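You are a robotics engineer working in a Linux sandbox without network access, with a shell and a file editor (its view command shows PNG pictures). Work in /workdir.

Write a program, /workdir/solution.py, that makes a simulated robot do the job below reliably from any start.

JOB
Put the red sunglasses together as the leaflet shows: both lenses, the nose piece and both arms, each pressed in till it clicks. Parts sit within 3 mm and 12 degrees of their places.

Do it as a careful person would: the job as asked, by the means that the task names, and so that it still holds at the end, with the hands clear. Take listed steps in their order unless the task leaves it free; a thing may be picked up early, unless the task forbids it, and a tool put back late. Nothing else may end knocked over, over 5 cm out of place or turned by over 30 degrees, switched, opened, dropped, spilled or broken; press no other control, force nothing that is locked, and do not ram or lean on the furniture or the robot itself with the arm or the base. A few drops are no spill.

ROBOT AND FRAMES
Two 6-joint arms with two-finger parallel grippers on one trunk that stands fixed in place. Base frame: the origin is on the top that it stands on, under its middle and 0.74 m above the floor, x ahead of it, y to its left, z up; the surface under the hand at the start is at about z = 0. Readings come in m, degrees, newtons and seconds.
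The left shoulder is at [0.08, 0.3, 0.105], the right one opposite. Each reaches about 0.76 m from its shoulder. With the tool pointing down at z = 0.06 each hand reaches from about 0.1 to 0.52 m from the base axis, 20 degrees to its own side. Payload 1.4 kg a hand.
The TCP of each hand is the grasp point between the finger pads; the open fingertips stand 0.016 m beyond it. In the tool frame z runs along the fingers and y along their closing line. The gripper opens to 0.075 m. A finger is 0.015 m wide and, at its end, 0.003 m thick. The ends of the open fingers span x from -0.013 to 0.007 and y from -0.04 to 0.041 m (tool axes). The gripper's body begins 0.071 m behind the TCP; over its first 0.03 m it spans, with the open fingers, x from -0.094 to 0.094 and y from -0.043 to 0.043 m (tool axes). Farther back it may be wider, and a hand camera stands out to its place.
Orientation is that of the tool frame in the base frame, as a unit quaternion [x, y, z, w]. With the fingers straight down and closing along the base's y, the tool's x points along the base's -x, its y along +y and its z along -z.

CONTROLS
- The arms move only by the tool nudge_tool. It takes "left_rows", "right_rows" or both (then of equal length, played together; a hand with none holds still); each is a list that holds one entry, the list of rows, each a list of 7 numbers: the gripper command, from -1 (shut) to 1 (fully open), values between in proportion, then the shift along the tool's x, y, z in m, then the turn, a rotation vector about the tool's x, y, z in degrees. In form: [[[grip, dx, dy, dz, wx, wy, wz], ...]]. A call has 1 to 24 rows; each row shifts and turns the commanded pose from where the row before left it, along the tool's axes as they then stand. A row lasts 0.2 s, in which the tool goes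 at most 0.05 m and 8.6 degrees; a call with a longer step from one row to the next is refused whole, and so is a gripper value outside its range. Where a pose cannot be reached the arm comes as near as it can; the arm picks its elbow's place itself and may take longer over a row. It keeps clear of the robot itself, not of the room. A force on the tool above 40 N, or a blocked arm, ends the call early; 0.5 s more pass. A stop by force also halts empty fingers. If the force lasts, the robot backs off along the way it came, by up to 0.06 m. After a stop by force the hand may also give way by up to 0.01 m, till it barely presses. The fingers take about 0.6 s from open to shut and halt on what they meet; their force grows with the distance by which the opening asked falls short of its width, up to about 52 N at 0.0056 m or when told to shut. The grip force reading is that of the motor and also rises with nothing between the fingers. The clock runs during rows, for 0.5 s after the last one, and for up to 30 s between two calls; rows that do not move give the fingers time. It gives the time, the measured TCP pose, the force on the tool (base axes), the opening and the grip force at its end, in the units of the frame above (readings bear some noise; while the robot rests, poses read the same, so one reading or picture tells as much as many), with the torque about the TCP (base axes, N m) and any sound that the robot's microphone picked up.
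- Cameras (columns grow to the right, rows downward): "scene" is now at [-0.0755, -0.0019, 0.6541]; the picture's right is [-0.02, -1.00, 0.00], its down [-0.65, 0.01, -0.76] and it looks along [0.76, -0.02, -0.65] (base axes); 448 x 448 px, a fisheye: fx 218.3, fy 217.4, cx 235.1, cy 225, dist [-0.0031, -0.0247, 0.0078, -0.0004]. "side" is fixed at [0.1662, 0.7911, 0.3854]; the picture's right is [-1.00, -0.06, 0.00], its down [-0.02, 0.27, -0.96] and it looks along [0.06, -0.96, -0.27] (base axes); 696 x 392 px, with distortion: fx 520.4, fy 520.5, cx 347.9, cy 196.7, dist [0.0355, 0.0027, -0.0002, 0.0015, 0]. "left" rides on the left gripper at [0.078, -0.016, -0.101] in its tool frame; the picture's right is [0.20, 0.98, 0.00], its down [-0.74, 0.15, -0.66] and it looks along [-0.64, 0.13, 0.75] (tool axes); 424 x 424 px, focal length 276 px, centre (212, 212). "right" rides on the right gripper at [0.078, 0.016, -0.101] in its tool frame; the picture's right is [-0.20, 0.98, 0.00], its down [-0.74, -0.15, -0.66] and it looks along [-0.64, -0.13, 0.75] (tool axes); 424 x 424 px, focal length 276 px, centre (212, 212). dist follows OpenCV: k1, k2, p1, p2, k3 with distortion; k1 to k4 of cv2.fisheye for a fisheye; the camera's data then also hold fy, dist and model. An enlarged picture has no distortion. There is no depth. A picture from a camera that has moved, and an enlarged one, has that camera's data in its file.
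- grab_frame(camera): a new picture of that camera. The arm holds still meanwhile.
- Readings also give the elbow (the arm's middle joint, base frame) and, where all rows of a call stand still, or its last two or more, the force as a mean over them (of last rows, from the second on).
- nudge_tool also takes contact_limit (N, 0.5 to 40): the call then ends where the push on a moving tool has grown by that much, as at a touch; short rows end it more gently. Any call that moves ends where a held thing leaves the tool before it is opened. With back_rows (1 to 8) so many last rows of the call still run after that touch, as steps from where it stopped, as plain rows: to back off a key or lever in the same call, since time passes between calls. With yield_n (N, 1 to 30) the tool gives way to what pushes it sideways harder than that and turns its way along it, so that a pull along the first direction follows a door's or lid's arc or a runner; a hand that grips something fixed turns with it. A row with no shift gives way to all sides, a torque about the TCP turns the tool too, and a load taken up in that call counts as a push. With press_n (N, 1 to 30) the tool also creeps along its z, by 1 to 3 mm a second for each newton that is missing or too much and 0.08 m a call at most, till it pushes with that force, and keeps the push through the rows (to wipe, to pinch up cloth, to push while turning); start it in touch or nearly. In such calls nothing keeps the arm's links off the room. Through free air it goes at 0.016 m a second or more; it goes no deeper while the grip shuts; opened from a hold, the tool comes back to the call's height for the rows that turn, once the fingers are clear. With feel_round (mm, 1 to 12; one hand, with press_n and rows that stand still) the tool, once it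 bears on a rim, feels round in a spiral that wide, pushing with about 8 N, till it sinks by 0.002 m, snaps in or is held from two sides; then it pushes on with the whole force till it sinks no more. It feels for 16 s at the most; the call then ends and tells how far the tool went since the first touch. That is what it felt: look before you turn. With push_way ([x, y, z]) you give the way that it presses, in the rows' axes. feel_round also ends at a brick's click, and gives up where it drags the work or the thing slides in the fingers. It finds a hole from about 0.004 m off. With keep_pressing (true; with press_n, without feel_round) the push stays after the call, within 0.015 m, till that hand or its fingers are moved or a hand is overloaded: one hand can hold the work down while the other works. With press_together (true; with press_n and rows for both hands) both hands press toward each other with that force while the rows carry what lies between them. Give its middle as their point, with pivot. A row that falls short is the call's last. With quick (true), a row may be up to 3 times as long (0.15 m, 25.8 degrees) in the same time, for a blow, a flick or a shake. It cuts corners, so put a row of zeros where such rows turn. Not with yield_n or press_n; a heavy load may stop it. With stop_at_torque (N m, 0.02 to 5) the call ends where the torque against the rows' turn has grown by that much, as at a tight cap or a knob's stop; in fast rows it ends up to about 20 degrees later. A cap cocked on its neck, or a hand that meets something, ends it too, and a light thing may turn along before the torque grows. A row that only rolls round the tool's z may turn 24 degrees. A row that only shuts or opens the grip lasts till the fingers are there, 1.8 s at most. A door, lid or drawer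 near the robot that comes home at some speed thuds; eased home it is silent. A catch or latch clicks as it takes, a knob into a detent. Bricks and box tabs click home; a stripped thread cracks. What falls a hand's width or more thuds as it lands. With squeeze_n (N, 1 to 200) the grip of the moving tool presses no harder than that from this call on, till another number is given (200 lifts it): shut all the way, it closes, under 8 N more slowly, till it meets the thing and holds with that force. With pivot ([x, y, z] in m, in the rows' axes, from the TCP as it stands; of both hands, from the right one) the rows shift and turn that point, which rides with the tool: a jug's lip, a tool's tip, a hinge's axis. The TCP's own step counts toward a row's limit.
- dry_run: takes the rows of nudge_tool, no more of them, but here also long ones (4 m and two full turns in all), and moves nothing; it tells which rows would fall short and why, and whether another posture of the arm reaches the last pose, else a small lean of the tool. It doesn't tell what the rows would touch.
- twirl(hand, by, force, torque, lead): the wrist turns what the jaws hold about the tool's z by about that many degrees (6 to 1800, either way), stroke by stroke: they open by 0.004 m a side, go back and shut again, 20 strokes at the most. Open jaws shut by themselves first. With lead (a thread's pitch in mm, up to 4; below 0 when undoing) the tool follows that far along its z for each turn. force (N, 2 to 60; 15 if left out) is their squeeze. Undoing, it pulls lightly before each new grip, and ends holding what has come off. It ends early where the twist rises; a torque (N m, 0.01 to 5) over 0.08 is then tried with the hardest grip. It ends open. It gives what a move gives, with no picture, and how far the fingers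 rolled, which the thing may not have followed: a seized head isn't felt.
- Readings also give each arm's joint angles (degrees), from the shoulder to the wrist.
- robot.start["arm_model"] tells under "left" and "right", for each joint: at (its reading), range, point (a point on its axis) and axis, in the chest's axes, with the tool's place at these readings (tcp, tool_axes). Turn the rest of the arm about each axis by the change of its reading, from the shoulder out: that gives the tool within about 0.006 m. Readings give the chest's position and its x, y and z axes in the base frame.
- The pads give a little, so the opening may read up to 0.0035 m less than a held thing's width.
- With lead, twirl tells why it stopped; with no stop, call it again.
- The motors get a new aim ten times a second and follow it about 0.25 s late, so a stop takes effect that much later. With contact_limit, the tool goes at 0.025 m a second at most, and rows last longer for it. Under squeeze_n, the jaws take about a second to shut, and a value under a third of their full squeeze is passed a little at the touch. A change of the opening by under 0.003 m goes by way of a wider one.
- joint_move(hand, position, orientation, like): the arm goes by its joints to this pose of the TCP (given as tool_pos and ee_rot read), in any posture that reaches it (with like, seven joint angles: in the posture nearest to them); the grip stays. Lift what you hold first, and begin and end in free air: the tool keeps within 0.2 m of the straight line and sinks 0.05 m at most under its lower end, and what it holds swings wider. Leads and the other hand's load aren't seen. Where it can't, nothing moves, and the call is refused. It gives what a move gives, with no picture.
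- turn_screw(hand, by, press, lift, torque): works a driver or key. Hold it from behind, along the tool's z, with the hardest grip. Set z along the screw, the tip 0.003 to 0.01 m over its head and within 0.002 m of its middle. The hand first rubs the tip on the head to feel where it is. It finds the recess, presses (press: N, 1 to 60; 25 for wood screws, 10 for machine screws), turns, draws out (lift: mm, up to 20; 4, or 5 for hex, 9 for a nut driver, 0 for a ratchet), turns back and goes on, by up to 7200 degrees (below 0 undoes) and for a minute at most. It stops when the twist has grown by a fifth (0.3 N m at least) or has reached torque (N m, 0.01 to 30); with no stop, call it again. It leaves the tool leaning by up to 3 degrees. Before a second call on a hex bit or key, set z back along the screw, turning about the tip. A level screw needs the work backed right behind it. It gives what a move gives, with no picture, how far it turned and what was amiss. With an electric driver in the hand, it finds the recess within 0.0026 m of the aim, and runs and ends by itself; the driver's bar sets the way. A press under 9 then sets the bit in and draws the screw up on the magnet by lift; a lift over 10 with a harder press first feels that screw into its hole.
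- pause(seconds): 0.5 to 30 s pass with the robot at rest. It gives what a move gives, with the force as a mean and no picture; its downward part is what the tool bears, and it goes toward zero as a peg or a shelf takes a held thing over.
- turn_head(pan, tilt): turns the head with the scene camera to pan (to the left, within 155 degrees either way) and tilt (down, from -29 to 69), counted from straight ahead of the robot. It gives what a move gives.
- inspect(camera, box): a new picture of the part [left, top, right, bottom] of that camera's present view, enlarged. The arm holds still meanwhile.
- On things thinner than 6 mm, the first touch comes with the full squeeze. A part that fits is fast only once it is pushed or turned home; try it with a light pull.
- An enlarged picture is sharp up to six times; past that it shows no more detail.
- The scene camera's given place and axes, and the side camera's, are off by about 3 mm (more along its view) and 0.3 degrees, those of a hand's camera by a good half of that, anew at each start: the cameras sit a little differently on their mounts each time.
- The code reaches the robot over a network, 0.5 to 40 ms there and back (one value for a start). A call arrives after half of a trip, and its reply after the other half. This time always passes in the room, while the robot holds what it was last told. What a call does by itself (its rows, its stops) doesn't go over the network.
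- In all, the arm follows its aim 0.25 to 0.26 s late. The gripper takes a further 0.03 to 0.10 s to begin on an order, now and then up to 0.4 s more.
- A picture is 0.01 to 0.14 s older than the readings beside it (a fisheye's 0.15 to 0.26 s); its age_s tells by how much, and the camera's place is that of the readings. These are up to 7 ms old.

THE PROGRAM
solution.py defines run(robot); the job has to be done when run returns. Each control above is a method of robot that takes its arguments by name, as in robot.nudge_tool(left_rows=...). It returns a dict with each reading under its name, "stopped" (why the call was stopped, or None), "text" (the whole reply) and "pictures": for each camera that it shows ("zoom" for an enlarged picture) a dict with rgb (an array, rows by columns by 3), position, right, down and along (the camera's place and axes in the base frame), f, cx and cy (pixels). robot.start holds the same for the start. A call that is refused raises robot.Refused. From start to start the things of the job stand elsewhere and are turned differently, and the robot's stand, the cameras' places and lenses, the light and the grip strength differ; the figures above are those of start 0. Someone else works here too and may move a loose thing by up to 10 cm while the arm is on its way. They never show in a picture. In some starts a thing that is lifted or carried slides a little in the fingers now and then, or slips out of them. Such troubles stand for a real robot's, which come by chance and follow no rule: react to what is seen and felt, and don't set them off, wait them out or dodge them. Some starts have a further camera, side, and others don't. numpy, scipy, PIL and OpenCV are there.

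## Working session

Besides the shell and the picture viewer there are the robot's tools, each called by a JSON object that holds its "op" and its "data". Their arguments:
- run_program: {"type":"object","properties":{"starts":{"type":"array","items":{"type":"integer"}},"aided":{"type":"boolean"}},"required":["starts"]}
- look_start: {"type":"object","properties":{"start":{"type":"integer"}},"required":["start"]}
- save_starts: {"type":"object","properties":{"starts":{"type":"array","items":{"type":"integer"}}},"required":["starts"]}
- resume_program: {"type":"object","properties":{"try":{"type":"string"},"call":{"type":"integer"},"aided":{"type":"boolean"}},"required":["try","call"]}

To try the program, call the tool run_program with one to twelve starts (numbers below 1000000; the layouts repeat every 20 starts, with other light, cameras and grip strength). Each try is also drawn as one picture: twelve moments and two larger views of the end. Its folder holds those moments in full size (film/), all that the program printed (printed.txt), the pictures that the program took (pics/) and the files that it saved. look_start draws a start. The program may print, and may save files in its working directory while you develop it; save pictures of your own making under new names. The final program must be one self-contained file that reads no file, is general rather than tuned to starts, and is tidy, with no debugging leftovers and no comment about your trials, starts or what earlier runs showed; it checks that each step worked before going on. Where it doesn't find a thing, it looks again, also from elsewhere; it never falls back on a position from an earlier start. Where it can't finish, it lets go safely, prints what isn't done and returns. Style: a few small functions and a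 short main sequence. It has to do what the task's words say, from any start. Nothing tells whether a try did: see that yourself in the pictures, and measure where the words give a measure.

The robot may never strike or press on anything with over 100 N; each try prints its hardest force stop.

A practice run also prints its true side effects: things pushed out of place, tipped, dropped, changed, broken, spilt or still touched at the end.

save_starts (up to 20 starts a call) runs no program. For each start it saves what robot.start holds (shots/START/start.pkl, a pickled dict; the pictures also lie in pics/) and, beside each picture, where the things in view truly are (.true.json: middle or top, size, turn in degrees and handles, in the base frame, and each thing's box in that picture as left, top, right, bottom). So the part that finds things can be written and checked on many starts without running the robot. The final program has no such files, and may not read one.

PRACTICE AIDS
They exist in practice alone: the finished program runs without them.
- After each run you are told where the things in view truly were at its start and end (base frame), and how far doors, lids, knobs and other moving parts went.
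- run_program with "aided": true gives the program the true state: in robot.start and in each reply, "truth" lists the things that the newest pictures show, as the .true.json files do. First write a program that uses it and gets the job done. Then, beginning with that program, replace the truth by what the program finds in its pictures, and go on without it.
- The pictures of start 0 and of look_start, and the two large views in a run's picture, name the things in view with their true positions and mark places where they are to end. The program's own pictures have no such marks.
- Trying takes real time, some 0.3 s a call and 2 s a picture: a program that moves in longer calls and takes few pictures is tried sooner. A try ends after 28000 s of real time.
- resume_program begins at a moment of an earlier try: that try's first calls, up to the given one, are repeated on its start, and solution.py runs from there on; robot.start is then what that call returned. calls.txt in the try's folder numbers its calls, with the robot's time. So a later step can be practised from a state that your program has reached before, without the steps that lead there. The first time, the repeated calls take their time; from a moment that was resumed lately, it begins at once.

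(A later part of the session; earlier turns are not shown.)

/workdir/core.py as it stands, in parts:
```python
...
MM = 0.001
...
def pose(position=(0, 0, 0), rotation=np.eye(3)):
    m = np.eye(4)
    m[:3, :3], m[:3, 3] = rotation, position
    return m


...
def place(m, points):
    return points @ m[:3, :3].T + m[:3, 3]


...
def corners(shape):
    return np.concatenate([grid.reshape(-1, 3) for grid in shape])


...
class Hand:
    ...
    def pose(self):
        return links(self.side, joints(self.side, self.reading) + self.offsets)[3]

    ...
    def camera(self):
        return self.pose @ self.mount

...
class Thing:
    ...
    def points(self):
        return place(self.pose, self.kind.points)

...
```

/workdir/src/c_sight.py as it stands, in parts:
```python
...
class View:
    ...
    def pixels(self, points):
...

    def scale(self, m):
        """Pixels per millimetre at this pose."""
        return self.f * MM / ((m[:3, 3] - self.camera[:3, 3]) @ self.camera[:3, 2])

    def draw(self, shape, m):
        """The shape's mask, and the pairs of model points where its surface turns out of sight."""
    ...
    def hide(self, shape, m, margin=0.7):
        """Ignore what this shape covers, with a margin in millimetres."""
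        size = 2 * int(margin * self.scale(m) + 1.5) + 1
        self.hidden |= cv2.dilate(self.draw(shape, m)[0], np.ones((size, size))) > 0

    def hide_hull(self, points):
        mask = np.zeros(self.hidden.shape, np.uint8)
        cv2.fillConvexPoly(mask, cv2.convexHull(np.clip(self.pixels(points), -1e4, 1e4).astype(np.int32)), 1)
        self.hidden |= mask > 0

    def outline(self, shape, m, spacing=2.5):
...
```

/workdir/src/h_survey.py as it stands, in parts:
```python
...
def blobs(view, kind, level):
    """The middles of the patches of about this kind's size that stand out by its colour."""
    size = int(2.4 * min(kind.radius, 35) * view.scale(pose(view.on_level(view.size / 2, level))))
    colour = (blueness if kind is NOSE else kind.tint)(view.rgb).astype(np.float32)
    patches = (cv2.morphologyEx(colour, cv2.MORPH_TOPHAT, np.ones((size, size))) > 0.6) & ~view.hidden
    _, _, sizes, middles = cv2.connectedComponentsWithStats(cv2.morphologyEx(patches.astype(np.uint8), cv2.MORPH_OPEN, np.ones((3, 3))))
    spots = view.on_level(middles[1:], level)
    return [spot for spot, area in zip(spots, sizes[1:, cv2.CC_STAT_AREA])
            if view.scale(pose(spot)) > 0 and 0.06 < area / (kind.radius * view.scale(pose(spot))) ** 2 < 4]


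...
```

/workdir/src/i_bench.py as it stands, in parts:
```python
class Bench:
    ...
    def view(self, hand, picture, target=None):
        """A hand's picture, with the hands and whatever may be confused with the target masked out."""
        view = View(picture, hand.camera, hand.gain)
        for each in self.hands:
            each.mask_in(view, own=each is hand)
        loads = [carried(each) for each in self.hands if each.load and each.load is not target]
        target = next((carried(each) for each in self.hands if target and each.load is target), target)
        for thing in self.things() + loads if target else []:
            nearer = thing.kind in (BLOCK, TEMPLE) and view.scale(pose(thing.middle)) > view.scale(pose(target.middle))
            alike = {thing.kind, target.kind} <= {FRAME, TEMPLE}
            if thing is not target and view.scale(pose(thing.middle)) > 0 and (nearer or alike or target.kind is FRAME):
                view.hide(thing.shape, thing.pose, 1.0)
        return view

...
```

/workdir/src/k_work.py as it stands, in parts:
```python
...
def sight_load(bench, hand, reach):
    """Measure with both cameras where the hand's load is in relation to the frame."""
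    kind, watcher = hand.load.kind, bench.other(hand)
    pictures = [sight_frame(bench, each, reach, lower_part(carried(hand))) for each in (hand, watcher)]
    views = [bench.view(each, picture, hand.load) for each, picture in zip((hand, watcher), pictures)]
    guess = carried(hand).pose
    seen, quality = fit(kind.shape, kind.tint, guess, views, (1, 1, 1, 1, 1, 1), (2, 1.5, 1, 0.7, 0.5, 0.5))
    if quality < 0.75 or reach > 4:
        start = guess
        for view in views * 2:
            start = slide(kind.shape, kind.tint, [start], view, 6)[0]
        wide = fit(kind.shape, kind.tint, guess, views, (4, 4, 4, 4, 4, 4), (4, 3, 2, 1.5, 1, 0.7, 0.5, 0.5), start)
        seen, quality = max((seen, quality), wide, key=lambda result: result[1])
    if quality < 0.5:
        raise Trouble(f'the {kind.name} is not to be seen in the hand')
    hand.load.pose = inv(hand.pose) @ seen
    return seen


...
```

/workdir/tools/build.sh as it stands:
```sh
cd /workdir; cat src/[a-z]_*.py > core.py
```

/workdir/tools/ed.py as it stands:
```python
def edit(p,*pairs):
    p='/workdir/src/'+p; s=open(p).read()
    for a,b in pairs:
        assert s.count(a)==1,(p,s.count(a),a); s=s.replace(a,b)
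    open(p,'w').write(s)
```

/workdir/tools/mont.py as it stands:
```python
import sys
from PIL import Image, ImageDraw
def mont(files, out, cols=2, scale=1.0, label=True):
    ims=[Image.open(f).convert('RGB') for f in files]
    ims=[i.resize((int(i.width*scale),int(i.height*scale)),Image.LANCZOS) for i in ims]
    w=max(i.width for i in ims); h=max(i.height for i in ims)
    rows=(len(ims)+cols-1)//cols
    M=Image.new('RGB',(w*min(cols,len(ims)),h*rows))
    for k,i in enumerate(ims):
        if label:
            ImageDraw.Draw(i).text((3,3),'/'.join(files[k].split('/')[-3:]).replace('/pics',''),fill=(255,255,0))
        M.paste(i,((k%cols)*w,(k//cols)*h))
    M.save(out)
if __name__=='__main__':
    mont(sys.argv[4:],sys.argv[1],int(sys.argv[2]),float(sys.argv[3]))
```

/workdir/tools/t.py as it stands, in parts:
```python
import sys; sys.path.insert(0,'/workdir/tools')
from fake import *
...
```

View /workdir/view/a.png

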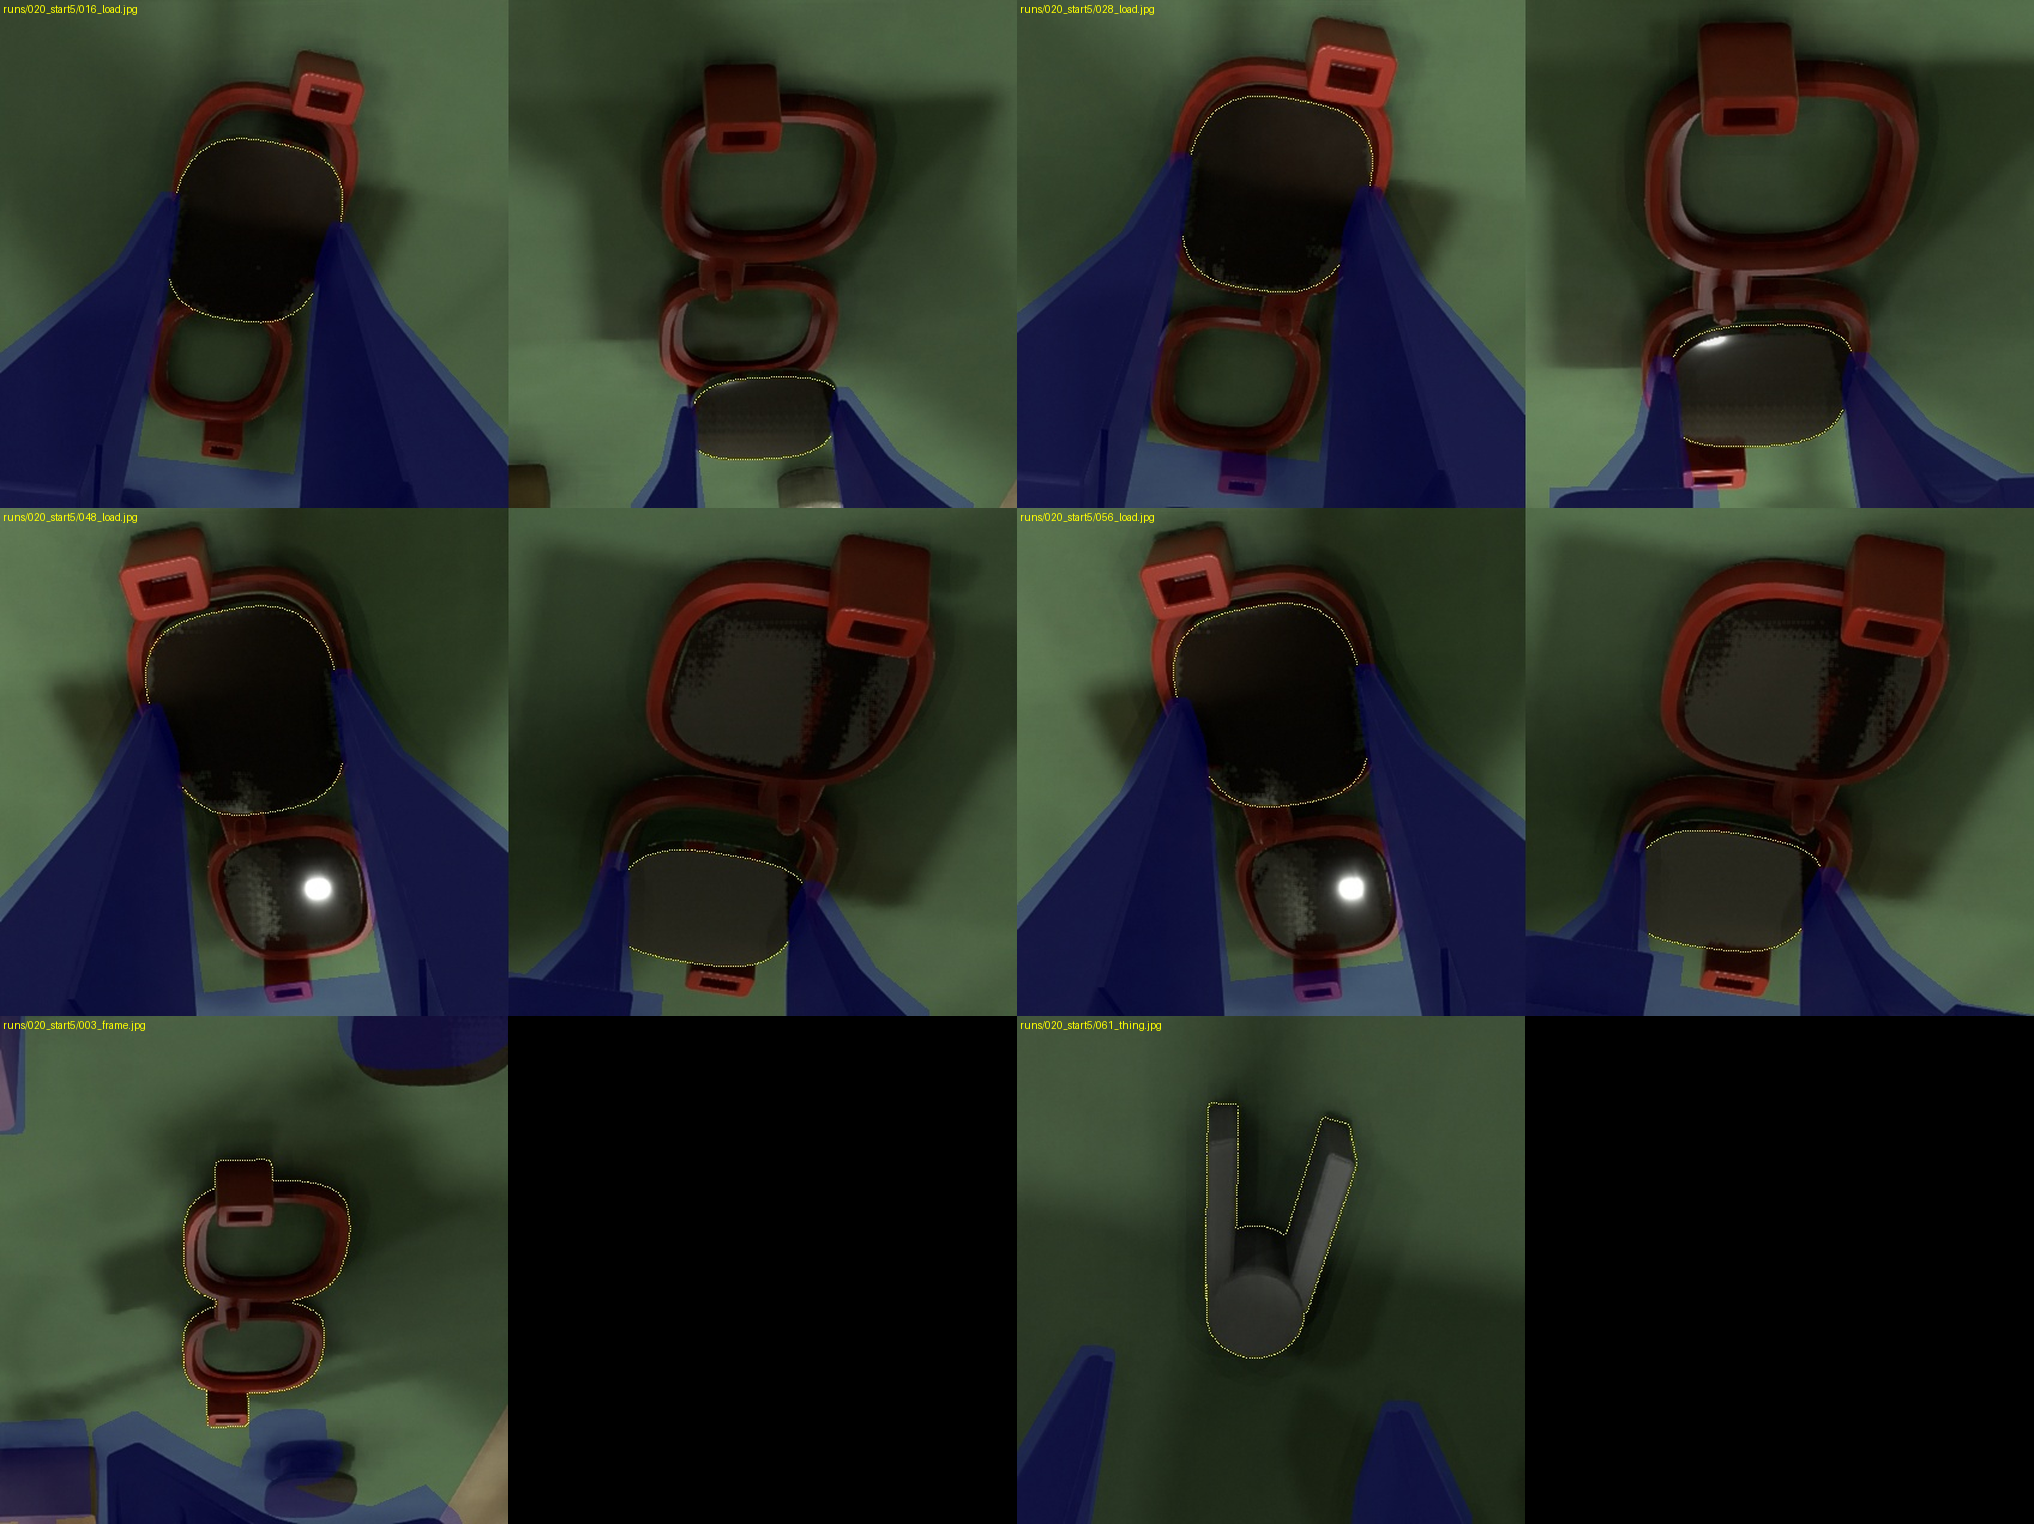

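```bash
cd /workdir; python - <<'E'
import sys; sys.path.insert(0,'/workdir/tools')
from ed import edit
edit('c_sight.py',('''        size = 2 * int(margin * self.scale(m) + 1.5) + 1
        self.hidden |= cv2.dilate(self.draw(shape, m)[0], np.ones((size, size))) > 0
''','''        if self.depth(place(m, corners(shape))).min() > 10 * MM:
            size = 2 * int(margin * self.scale(m) + 1.5) + 1
            self.hidden |= cv2.dilate(self.draw(shape, m)[0], np.ones((size, size))) > 0
'''),
('''        mask = np.zeros(self.hidden.shape, np.uint8)
        cv2.fillConvexPoly(mask, cv2.convexHull(np.clip(self.pixels(points), -1e4, 1e4).astype(np.int32)), 1)
        self.hidden |= mask > 0
''','''        mask, points = np.zeros(self.hidden.shape, np.uint8), points[self.depth(points) > 10 * MM]
        if len(points) > 2:
            self.hidden |= cv2.fillConvexPoly(mask, cv2.convexHull(np.clip(self.pixels(points), -1e4, 1e4).astype(np.int32)), 1) > 0
'''),
('''    def scale(self, m):
        """Pixels per millimetre at this pose."""
        return self.f * MM / ((m[:3, 3] - self.camera[:3, 3]) @ self.camera[:3, 2])
''','''    def depth(self, points):
        return (points - self.camera[:3, 3]) @ self.camera[:3, 2]

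    def scale(self, m):
        """Pixels per millimetre at this pose."""
        return self.f * MM / max(self.depth(m[:3, 3]), 20 * MM)
'''))
edit('h_survey.py',("if view.scale(pose(spot)) > 0 and 0.06","if view.depth(spot) > 0 and 0.06"))
edit('i_bench.py',("view.scale(pose(thing.middle)) > view.scale(pose(target.middle))","view.depth(thing.middle) < view.depth(target.middle)"),
("thing is not target and view.scale(pose(thing.middle)) > 0 and (","thing is not target and ("))
edit('k_work.py',("guess, views, (1, 1, 1, 1, 1, 1),","guess, views, (0.5,) * 6,"),
("guess, views, (4, 4, 4, 4, 4, 4),","guess, views, (4,) * 6,"),
("        seen, quality = max((seen, quality), wide, key=lambda result: result[1])\n","        seen, quality = wide if wide[1] > quality + 0.1 else (seen, quality)\n"))
E
sh tools/build.sh
```

```text
(no output)
```

{"op": "run_program", "data": {"starts": [5,15,0,10]}}

```text
start 5: the program ran to its end; ended at 313 s after 318 calls; force stops 0; side effects: none; picture: runs/021_start5/film.png
truly, at the start (base frame, m): dark lens middle [0.244, 0.17, 0.024], turned -90.0 degrees; sunglasses arm middle [0.347, 0.162, 0.08], turned -90.0 degrees; dark lens middle [0.244, -0.13, 0.024], turned -90.0 degrees; sunglasses arm middle [0.347, -0.118, 0.08], turned -90.0 degrees; nose piece middle [0.414, 0.052, 0.015], turned 126.0 degrees; leaflet middle [0.627, 0.129, 0.133], turned -92.0 degrees; green work board middle [0.334, 0.02, 0.019], turned -90.0 degrees; sunglasses frame middle [0.274, 0.02, 0.016], turned -90.0 degrees
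truly, at the end (base frame, m): dark lens middle [0.274, 0.054, 0.012], turned -90.0 degrees; sunglasses arm middle [0.347, 0.162, 0.08], turned -90.0 degrees; dark lens middle [0.274, -0.015, 0.012], turned -91.0 degrees; sunglasses arm middle [0.347, -0.118, 0.08], turned -90.0 degrees; nose piece middle [0.275, 0.02, 0.021], turned -90.0 degrees; leaflet middle [0.627, 0.129, 0.133], turned -92.0 degrees; green work board middle [0.334, 0.02, 0.019], turned -90.0 degrees; sunglasses frame middle [0.274, 0.02, 0.016], turned -90.0 degrees
Trying again: the arm is not where it was.
Trying again: the arm is not where it was.
Trying again: the arm is not where it was.
Trying again: the arm is not where it was.
Trying again: the arm is not where it was.
Not fitted: left arm, right arm
calls 318 t 312.4 cpu 45

start 15: the program ran to its end; ended at 366 s after 339 calls; force stops 0; side effects: shades nose is still touched; picture: runs/021_start15/film.png
truly, at the start (base frame, m): dark lens middle [0.244, 0.17, 0.024], turned -90.0 degrees; sunglasses arm middle [0.347, 0.162, 0.08], turned -90.0 degrees; dark lens middle [0.244, -0.13, 0.024], turned -90.0 degrees; sunglasses arm middle [0.347, -0.118, 0.08], turned -90.0 degrees; nose piece middle [0.329, -0.011, 0.015], turned -35.0 degrees; green work board middle [0.334, 0.02, 0.019], turned -90.0 degrees; sunglasses frame middle [0.274, 0.02, 0.016], turned -90.0 degrees; leaflet middle [0.626, 0.05, 0.133], turned -92.0 degrees
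truly, at the end (base frame, m): dark lens middle [0.273, 0.054, 0.012], turned -90.0 degrees; sunglasses arm middle [0.347, 0.162, 0.08], turned -90.0 degrees; dark lens middle [0.274, -0.015, 0.012], turned -91.0 degrees; sunglasses arm middle [0.347, -0.118, 0.08], turned -90.0 degrees; nose piece middle [0.39, 0.298, 0.116], turned -90.0 degrees; green work board middle [0.334, 0.02, 0.019], turned -90.0 degrees; sunglasses frame middle [0.274, 0.02, 0.016], turned -90.0 degrees; leaflet middle [0.626, 0.05, 0.133], turned -92.0 degrees
Trying again: the nose piece is not to be seen in the hand.
Trying again: the nose piece is not to be seen in the hand.
Trying again: the nose piece is not to be seen in the hand.
Trying again: the nose piece is not to be seen in the hand.
Trying again: the nose piece is not to be seen in the hand.
Not fitted: nose piece, left arm, right arm
calls 339 t 365.7 cpu 60

start 0: the program ran to its end; ended at 270 s after 161 calls; force stops 0; side effects: shades lens0 is still touched; picture: runs/021_start0/film.png
truly, at the start (base frame, m): dark lens middle [0.194, 0.07, 0.024], turned -90.0 degrees; sunglasses arm middle [0.297, 0.062, 0.08], turned -90.0 degrees; dark lens middle [0.194, -0.23, 0.024], turned -90.0 degrees; sunglasses arm middle [0.297, -0.218, 0.08], turned -90.0 degrees; nose piece middle [0.322, -0.156, 0.015], turned -29.0 degrees; green work board middle [0.284, -0.08, 0.019], turned -90.0 degrees; sunglasses frame middle [0.224, -0.08, 0.016], turned -90.0 degrees; leaflet middle [0.58, -0.054, 0.133], turned -90.0 degrees; folded grey t-shirt middle [0.1, 0.598, 0.029], turned -89.0 degrees; folded grey t-shirt middle [0.107, 0.601, 0.009], turned -91.0 degrees
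truly, at the end (base frame, m): dark lens middle [0.396, 0.295, 0.118], turned -2.0 degrees; sunglasses arm middle [0.297, 0.062, 0.08], turned -90.0 degrees; dark lens middle [0.194, -0.23, 0.024], turned -90.0 degrees; sunglasses arm middle [0.297, -0.218, 0.08], turned -90.0 degrees; nose piece middle [0.322, -0.156, 0.015], turned -29.0 degrees; green work board middle [0.284, -0.08, 0.019], turned -90.0 degrees; sunglasses frame middle [0.224, -0.08, 0.016], turned -90.0 degrees; leaflet middle [0.58, -0.054, 0.133], turned -90.0 degrees; folded grey t-shirt middle [0.1, 0.598, 0.029], turned -89.0 degrees; folded grey t-shirt middle [0.107, 0.601, 0.009], turned -91.0 degrees
Trying again: no place for the right hand to look from.
Trying again: no place for the right hand to look from.
Trying again: no place for the right hand to look from.
Trying again: no place for the right hand to look from.
Trying again: no place for the right hand to look from.
Not fitted: left lens, right lens, nose piece, left arm, right arm
calls 161 t 268.9 cpu 134

start 10: the program ran to its end; ended at 378 s after 336 calls; force stops 0; side effects: none; picture: runs/021_start10/film.png
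truly, at the start (base frame, m): dark lens middle [0.244, 0.17, 0.024], turned -90.0 degrees; sunglasses arm middle [0.347, 0.162, 0.08], turned -90.0 degrees; dark lens middle [0.244, -0.13, 0.024], turned -90.0 degrees; sunglasses arm middle [0.347, -0.118, 0.08], turned -90.0 degrees; nose piece middle [0.296, -0.153, 0.015], turned 92.0 degrees; green work board middle [0.334, 0.02, 0.019], turned -90.0 degrees; sunglasses frame middle [0.274, 0.02, 0.016], turned -90.0 degrees; leaflet middle [0.627, 0.05, 0.133], turned -91.0 degrees
truly, at the end (base frame, m): dark lens middle [0.274, 0.054, 0.012], turned -89.0 degrees; sunglasses arm middle [0.274, 0.088, 0.081], turned -90.0 degrees; dark lens middle [0.274, -0.015, 0.012], turned -90.0 degrees; sunglasses arm middle [0.275, -0.049, 0.081], turned -90.0 degrees; nose piece middle [0.275, 0.019, 0.021], turned -90.0 degrees; green work board middle [0.334, 0.02, 0.019], turned -90.0 degrees; sunglasses frame middle [0.274, 0.019, 0.016], turned -90.0 degrees; leaflet middle [0.627, 0.05, 0.133], turned -91.0 degrees
Trying again: the nose piece was not caught.
Trying again: the arm is not where it was.
All five parts have clicked in.
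calls 336 t 378.2 cpu 45
```

```bash
cd /workdir; for s in 5 15 10; do echo == $s; sed -n '/fit_part  nose/,$p' runs/021_start$s/log.txt | cut -c1-150 | head -$([ $s = 10 ] && echo 110 || echo 34); done; head -22 runs/021_start0/log.txt | cut -c1-150
```

```text
== 5
[120 t128] fit_part  nose piece
[120 t128] plan left grip 0 at [400.7  51.2   8. ] [   0.    -0.  -146.9] stop False
[120 t128] hover left
   057_thing l q0.93 [-5.15  0.57 -2.28] [ 0.2 -0.   2.4]
   058_thing l q0.91 [1.33 0.67 0.7 ] [ 0.2  0.1 -0.1]
   059_thing l q0.92 [ 0.18  0.1  -0.16] [0.  0.1 0.1]
   060_thing l q0.89 [-0.19 -0.11  0.27] [-0.   0.1  0.1]
[143 t155] take w 13.3 held [ 0.12 -0.72 -1.69] [-0.1  0.  -0. ]
   061_frame l q0.98 [-2.81 -0.69  2.79] [-0.2  2.1  0.1]
[147 t165] go_and_watch right [ 237.  -144.   115.9] [179.3  24.5 -90.8]
   063_frame l q0.96 [ 0.07 -0.02 -0.04] [-0.1  0.1 -0.1]
   065_frame r q0.84 [ 0.06  1.41 -6.54] [0.2 1.1 0.3]
   067_load l q0.47 [-0.26  0.64  0.32] [-0.   0.1 -0.2]
   068_load l q0.51 [-0.45  0.59  0.37] [-0.1  0.5 -0.6]
Trying again: the nose piece is not to be seen in the hand.
[149 t165] back_off 
[162] survey frame [268.2  23.    8. ] [-0.   0.3  0.2]; arm [347.4 162.3  12. ] [-0.6 -0.7  0.2]; arm [ 347.9 -116.2   12. ] [-1.3 -0.6 -1.9] hints [
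[162 t177] fit_part  nose piece
   069_frame l q0.97 [-0.38  0.14 -0.9 ] [ 0.2  0.2 -0.3]
[166 t186] go_and_watch right [ 197.5 -131.5  113.3] [ 180.    24.4 -105.4]
   071_frame l q0.95 [-0.86  0.84  0.19] [-0. -0.  0.]
   073_frame r q0.95 [ 1.83 -0.87  1.76] [ 0.6 -0.2 -0.3]
   075_load l q0.58 [-0.39  0.6   0.56] [-0.1  0.1 -0.1]
   076_load l q0.56 [-0.76  0.54  0.57] [-0.8  0.9 -0.2]
[168 t186] sight_load err [ 3.26  1.92 23.38] [-0.1 -0.7  0.3]
   079_load l q0.51 [-0.04  0.1  -0.2 ] [ 0.1  0.  -0.1]
   080_load l q0.60 [ 0.31  0.52 -0.65] [1.4 1.4 0. ]
[171 t189] sight_load err [2.76 1.3  9.02] [ 0.1 -0.3  0.2]
   083_load l q0.57 [0.21 0.14 0.11] [ 0.   0.1 -0.2]
   084_load l q0.61 [ 1.31  0.21 -0.19] [-0.2  1.3 -0.4]
[174 t191] sight_load err [-1.13  0.54  7.18] [-0.   0.6 -0.3]
   087_load l q0.61 [ 0.12 -0.08  0.06] [-0.   0.2 -0.1]
   088_load l q0.65 [ 0.21 -0.24 -0.16] [-0.3  1.3 -0.7]
[177 t193] sight_load err [-0.84 -1.15  8.99] [-0.   0.4 -0.1]
== 15
[134 t137] fit_part  nose piece
[134 t137] plan left grip 0 at [334.4  -2.2   8. ] [ 0. -0. 55.] stop False
[134 t137] hover left
   077_thing l q0.84 [ 1.32  0.8  -9.81] [ 0.8  0.5 -1.1]
   078_thing l q0.90 [ 1.99 -0.42  1.2 ] [0.6 0.4 0.2]
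   079_thing l q0.88 [ 0.11  0.03 -0.76] [ 0.2  0.4 -0. ]
   080_thing l q0.90 [-0.47 -0.13 -0.94] [0.1 0.1 0. ]
[153 t164] take w 13.0 held [-0.2  -0.15  1.63] [-0.1 -0.3  0.1]
   081_frame l q0.99 [-2.   -1.21  3.53] [ 0.5  2.8 -0.6]
[158 t172] go_and_watch right [ 249.4 -145.6  112.9] [179.8  25.2 -89.7]
   083_frame l q0.99 [ 0.47 -0.42  0.33] [0.  0.2 0.1]
   085_frame r q0.91 [ 4.6  -4.07  7.58] [-0.2  0.6 -0.2]
   087_load l q0.22 [0.27 0.19 0.21] [ 0.1  0.1 -0. ]
   088_load l q0.46 [1.18 0.81 1.49] [1.2 2.2 0.2]
Trying again: the nose piece is not to be seen in the hand.
[160 t172] back_off 
[174] survey frame [275.1  23.    8. ] [ 0.  -0.1  0.2]; arm [ 355.  -118.5   12. ] [-1.2 -0.2 -0.6]; arm [356.7 164.1  12. ] [-0.8 -0.3 -0.2] hints [
[174 t185] fit_part  nose piece
   089_frame l q0.99 [ 0.47  1.24 -0.49] [-0.1  0.4 -0.4]
[180 t197] go_and_watch right [ 250.9 -145.6  114.4] [-179.7   25.2  -90.1]
   091_frame l q0.98 [ 0.36 -0.01  0.32] [ 0. -0.  0.]
   093_frame r q0.85 [-0.53  0.78 -0.62] [-0.1 -0.1 -0.3]
   095_load l q0.21 [0.29 0.18 0.12] [ 0.  0. -0.]
   096_load l q0.49 [1.48 0.34 1.97] [-0.1  1.6 -0.2]
Trying again: the nose piece is not to be seen in the hand.
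[182 t197] back_off 
[194] survey frame [275.1  23.    8. ] [ 0.  -0.1  0.2]; arm [ 355.  -118.5   12. ] [-1.3 -0.3 -0.6]; arm [356.7 164.1  12. ] [-0.8 -0.3 -0.2] hints [
[194 t208] fit_part  nose piece
   097_frame l q0.99 [-0.3   0.44  0.38] [-0.1 -0.1 -0. ]
[200 t220] go_and_watch right [ 251.  -144.2  113.8] [-180.    25.   -90.2]
   099_frame l q0.97 [ 0.62 -0.22 -0.18] [0.  0.1 0. ]
   101_frame r q0.83 [0.34 0.35 0.4 ] [ 0.1 -0.  -0.1]
   103_load l q0.20 [0.26 0.18 0.08] [ 0.  0. -0.]
   104_load l q0.53 [1.47 0.89 1.82] [2.1 1.5 0.3]
== 10
[120 t129] fit_part  nose piece
[120 t129] plan right grip 53 at [ 291.5 -158.     8. ] [   0.    -0.  -179.2] stop [368.6  32.2   8. ] [   0.     0.  -149.9]
[120 t129] hover right
   055_thing r q0.94 [ 6.41 -9.22 -8.17] [ 0.3 -0.9  1.3]
   056_thing r q0.96 [-1.2   0.63  0.41] [ 0.7 -0.5 -0.3]
   057_thing r q0.95 [ 0.03 -0.45 -0.32] [ 0.1 -0.2  0.2]
   058_thing r q0.95 [-0.52  0.81  0.93] [-0.  -0.2 -0.2]
Trying again: the nose piece was not caught.
[146 t174] back_off 
[158] survey frame [276.6  15.7   8. ] [0.  0.  0.2]; arm [356.5 156.7  12. ] [-0.8 -0.6  0.8]; arm [ 357.4 -124.9   12. ] [-1.4 -0.6 -0.3]; nose piec
[158 t182] fit_part  nose piece
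[158 t182] plan right grip 33 at [ 311.3 -106.2    8. ] [  0.    0.  -40.9] stop False
[158 t182] hover right
   059_thing r q0.92 [12.67 -0.74  6.62] [-1.2 -0.6 -1.2]
   060_thing r q0.92 [-1.67  0.33 -0.08] [-0.2  0.3  0.3]
   061_thing r q0.91 [ 0.67  0.43 -0.6 ] [ 0.1  0.  -0.1]
   062_thing r q0.91 [ 0.27 -0.13 -0.27] [ 0.   0.  -0.1]
[179 t210] take w 14.4 held [-0.2  -0.32  0.53] [ 0.1 -0.1 -0.1]
   063_frame r q0.95 [ 0.07  0.11 -1.36] [-1.9  0.7  0.4]
[184 t218] go_and_watch left [250.2 180.9 116.3] [179.8  25.1  89.3]
   065_frame r q0.95 [ 0.03 -0.35 -0.09] [-0.2  0.3  0. ]
   067_frame l q0.93 [-1.81 -3.83  0.77] [-0.5 -0.2 -0.3]
   069_load r q0.68 [-0.4   0.03  0.56] [0. 0. 0.]
   070_load r q0.79 [-0.34  0.45  0.93] [ 0.7 -1.   1. ]
[186 t218] sight_load err [-4.66 -1.09 26.04] [ 3.3 -1.8  0.6]
   073_load r q0.39 [-0.19  0.06 -0.35] [ 0.  0. -0.]
   074_load r q0.55 [-0.53  0.69 -2.2 ] [ 2.7  1.  -1.2]
[189 t220] sight_load err [0.47 1.82 9.18] [ 2.6  0.7 -0.4]
   077_load r q0.40 [-0.04 -0.05  0.04] [-0.  -0.   0.1]
   078_load r q0.79 [ 0.08 -0.38  1.77] [-1.4  0.   0.4]
[192 t223] sight_load err [-0.29  0.87  8.22] [-1.3  0.5  0.5]
   081_load r q0.80 [ 0.06 -0.03  0.08] [ 0. -0. -0.]
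[195 t225] sight_load err [-0.18  0.28  7.72] [-0.3 -0.  -0.1]
[197] !! nudge_tool None ['heard: snap'] [-0.7, 0.2, -1.0] [-3.3, -0.9, 5.8]
[197 t229] clicks 5 True heard: snap F [-3.3, -0.9, 5.8] [278.6  15.8  38.6] [177.3 -28.5   1.1]
[201 t234] fit_part  left arm
[201 t234] plan left grip 0 at [356.5 156.7  12. ] [-0.8 -0.6  0.8] stop False
[201 t234] hover left
   082_thing l q0.69 [ 5.55 -6.05 -4.1 ] [-0.3  0.1  5.1]
   083_thing l q0.48 [-2.52  0.09  0.97] [ 0.1  0.9 -2.2]
Trying again: the arm is not where it was.
[214 t254] back_off 
[226] survey frame [276.7  15.5   8. ] [0.  0.1 0.2]; arm [356.5 156.7  12. ] [-0.8 -0.6  0.8]; arm [ 357.4 -124.9   12. ] [-1.3 -0.5 -0.3] hints []
[226 t260] fit_part  left arm
[226 t260] plan left grip 0 at [356.5 156.7  12. ] [-0.8 -0.6  0.8] stop False
[226 t260] hover left
   084_thing l q0.84 [-0.06  0.72  2.55] [-0.6  0.6 -1.3]
   085_thing l q0.84 [-0.86 -1.6   1.05] [-0.1  0.   0.1]
   086_thing l q0.84 [-0.78 -1.01  0.12] [ 0.   0.4 -0.1]
   087_thing l q0.85 [0.15 0.1  0.27] [-0.2  0.1  0.1]
[246 t281] take w 4.9 held [ 0.6   0.6  -0.85] [ 0.1 -0.1 -0.2]
   088_frame l q0.99 [-4.24  2.33  6.07] [-0.6  0.9  0.4]
[253 t292] go_and_watch right [299.5 -86.1 132.9] [179.9  24.7 -74.7]
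   090_frame l q0.99 [ 0.3  -0.05  0.49] [-0.3  0.1 -0.1]
   092_frame r q0.89 [-6.97  4.87 -8.08] [ 0.2  0.9 -0.2]
   094_load l q0.58 [-0.37 -0.12 -0.02] [-0.1 -0.2 -0.1]
   095_load l q0.99 [-2.92 -0.86  4.6 ] [-1.   2.5 -0. ]
[255 t292] sight_load err [ 1.66 -4.25 24.43] [-0.1  0.7 -0.1]
   098_load l q0.98 [-0.66 -0.15 -0.05] [ 0.1 -0.2  0. ]
[258 t294] sight_load err [-1.68 -1.49 11.9 ] [-0.2  0.1  0. ]
   101_load l q1.00 [ 0.12  0.05 -0.01] [-0.1  0.2  0. ]
[261 t296] sight_load err [-1.08 -0.59 12.82] [-0.2  0.3  0.1]
   104_load l q0.99 [-0.08 -0.03 -0.02] [-0.  0.  0.]
[264 t298] sight_load err [ 0.84  0.15 12.28] [ 0. -0.  0.]
   107_load l q1.00 [-0.06 -0.04 -0.01] [-0.  0.  0.]
[267 t300] sight_load err [ 0.4   0.68 11.74] [0.1 0.1 0. ]
   110_load l q1.00 [-0.19 -0.02 -0.07] [-0.  0.  0.]
[270 t302] sight_load err [ 0.28 -0.2  11.48] [0.1 0.1 0. ]
[272] !! nudge_tool None ['heard: snap'] [4.0, -2.0, 7.7] [1.3, 0.2, -0.7]
[272 t306] clicks 5 True heard: snap F [4.0, -2.0, 7.7] [279.9  83.8  93.2] [ 179.3    2.6 -179.6]
[276 t312] fit_part  right arm
[276 t312] plan right grip 1 at [ 357.4 -124.9   12. ] [-1.3 -0.5 -0.3] stop False
[276 t312] hover right
   111_thing r q0.76 [11.11 -1.59 -5.78] [-0.9  0.5  1.1]
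   112_thing r q0.76 [-0.8   0.62  3.31] [0.1 0.2 0.4]
   113_thing r q0.81 [-0.46  1.64  0.1 ] [-0.1  0.1  0.3]
   114_thing r q0.76 [-0.15 -0.16  0.09] [0.2 0.4 0.2]
[304 t343] take w 4.9 held [ 0.16 -0.41  0.51] [ 0.1 -0.   0.2]
   115_frame r q0.89 [-6.8  -6.62  4.71] [-0.5  1.2  0.4]
[309 t350] go_and_watch left [189.8 157.6 168.5] [-180.    24.6  105.3]
   117_frame r q0.94 [-0.06  0.17  0.33] [-0.   0.3 -0. ]
   119_frame l q0.86 [ 6.39  5.98 -6.69] [-0.4 -1.2  0.8]
   121_load r q0.24 [-0.19 -0.45 -0.02] [ 0.5 -0.1  0.1]
   122_load r q0.99 [-8.06  0.6   6.09] [0.4 2.7 0.2]
[311 t350] sight_load err [-2.27  8.43 27.4 ] [ 1.3  0.1 -0.3]
   125_load r q0.97 [-0.18 -0.06 -0.12] [-0.  0. -0.]
[314 t352] sight_load err [ 0.47  0.29 12.13] [-0.2 -0.1 -0.3]
   128_load r q0.97 [-0.06  0.01 -0.09] [0. 0. 0.]
[317 t354] sight_load err [ 0.21 -1.13 11.81] [-0.2  0.1  0.1]
   131_load r q0.97 [-0.21  0.01 -0.07] [-0.1 -0.1 -0. ]
[320 t356] sight_load err [-0.6  -1.12 10.95] [-0.5  0.2 -0. ]
   134_load r q0.99 [ 0.03 -0.   -0.13] [-0.   0.1 -0. ]
[323 t358] sight_load err [ 1.09  0.92 11.92] [ 0.1 -0.2 -0.1]
   137_load r q0.99 [-0.03 -0.01 -0.1 ] [ 0. -0.  0.]
[326 t360] sight_load err [-0.16 -0.44 10.74] [-0.  -0.  -0.1]
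[328] !! nudge_tool None ['heard: snap'] [0.6, -1.1, 0.5] [3.8, 3.1, 7.5]
[328 t364] clicks 5 True heard: snap F [3.8, 3.1, 7.5] [282.8 -53.1  93.1] [-179.8   12.7  179.8]
[331 t369] back_off 
All five parts have clicked in.
calls 336 t 378.2 cpu 45
[8] survey frame [227.2 -78.    8. ] [-0.  -0.2 -0.1]; arm [308.5  63.7  12. ] [-0.7 -0.6  0.2]; arm [ 307.7 -218.6   12. ] [-1.4 -0.6 -0.1]; lens [19
[11 t12] go_and_watch left [184.6   7.8  99.3] [-179.9    9.6  105.3]
   001_frame l q0.99 [-4.37 -7.46  7.89] [-2.4  1.1  2.9]
[17 t20] go_and_watch right [ 200.8 -219.9  137.6] [179.7   9.7 -89.9]
   003_frame r q0.96 [-4.9  -9.23 -3.48] [-1.3  1.6  1.5]
[18 t20] fit_part  left lens
[18 t20] plan left grip 1 at [198.   73.4  18.8] [ 0.  -0.1 -0.7] stop False
[18 t20] hover left
   005_thing l q0.99 [-2.31 -0.84  2.85] [ 0.2 -0.3  0.3]
   006_thing l q0.98 [-1.22 -0.26 -0.06] [ 0.1  0.1 -0.1]
   007_thing l q1.00 [ 0.14 -0.05  0.13] [-0.2  0.2  0.1]
   008_thing l q1.00 [ 0.66  0.08 -0.07] [0.1 0.1 0.1]
[40 t40] take w 37.7 held [-0.12  0.44 -0.02] [ 0.2  0.1 -0.2]
   009_frame l q1.00 [ 1.98  1.26 -3.54] [ 0.1 -0.1 -0.4]
Trying again: no place for the right hand to look from.
[43 t44] back_off 
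[53] survey frame [227.2 -78.    8. ] [-0.  -0.2 -0.1]; arm [308.5  63.7  12. ] [-0.7 -0.6  0.2]; arm [ 307.7 -218.6   12. ] [-1.4 -0.6 -0.1]; lens [ 
[53 t60] fit_part  left lens
   011_frame l q1.00 [0.64 0.84 0.04] [ 0.1 -0.   0.2]
Trying again: no place for the right hand to look from.
[57 t71] back_off 
[68] survey frame [227.2 -78.    8. ] [-0.  -0.2 -0.1]; arm [308.5  63.7  12. ] [-0.7 -0.6  0.2]; arm [ 307.7 -218.6   12. ] [-1.4 -0.6 -0.1]; lens [ 
```

```bash
cd /workdir; python tools/mont.py view/a.png 2 1.2 runs/021_start5/{068,084}_load.jpg runs/021_start15/088_load.jpg runs/021_start10/{074,081,122}_load.jpg; ls runs/021_start5/*thing* | tail -12 | tr '\n' ' '; grep -A3 "hover left" runs/021_start5/log.txt | tail -12;  python tools/mont.py view/b.png 4 1.1 runs/021_start10/{058,082,083,084,087,111,114}_thing.jpg $(ls runs/021_start5/*thing* | tail -1)
```

```text
runs/021_start5/032_thing.jpg runs/021_start5/057_thing.jpg runs/021_start5/058_thing.jpg runs/021_start5/059_thing.jpg runs/021_start5/060_thing.jpg runs/021_start5/117_thing.jpg runs/021_start5/118_thing.jpg runs/021_start5/119_thing.jpg runs/021_start5/120_thing.jpg runs/021_start5/121_thing.jpg runs/021_start5/122_thing.jpg runs/021_start5/123_thing.jpg Trying again: the arm is not where it was.
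[275 t280] back_off 
--
[287 t287] hover left
   122_thing l q0.27 [ 2.4   6.67 -8.8 ] [-0.9 -0.3  6.2]
Trying again: the arm is not where it was.
[291 t293] back_off 
--
[302 t299] hover left
   123_thing l q0.23 [-1.9   5.28 -7.1 ] [-1.   0.1  5.6]
Trying again: the arm is not where it was.
[306 t305] back_off 
```

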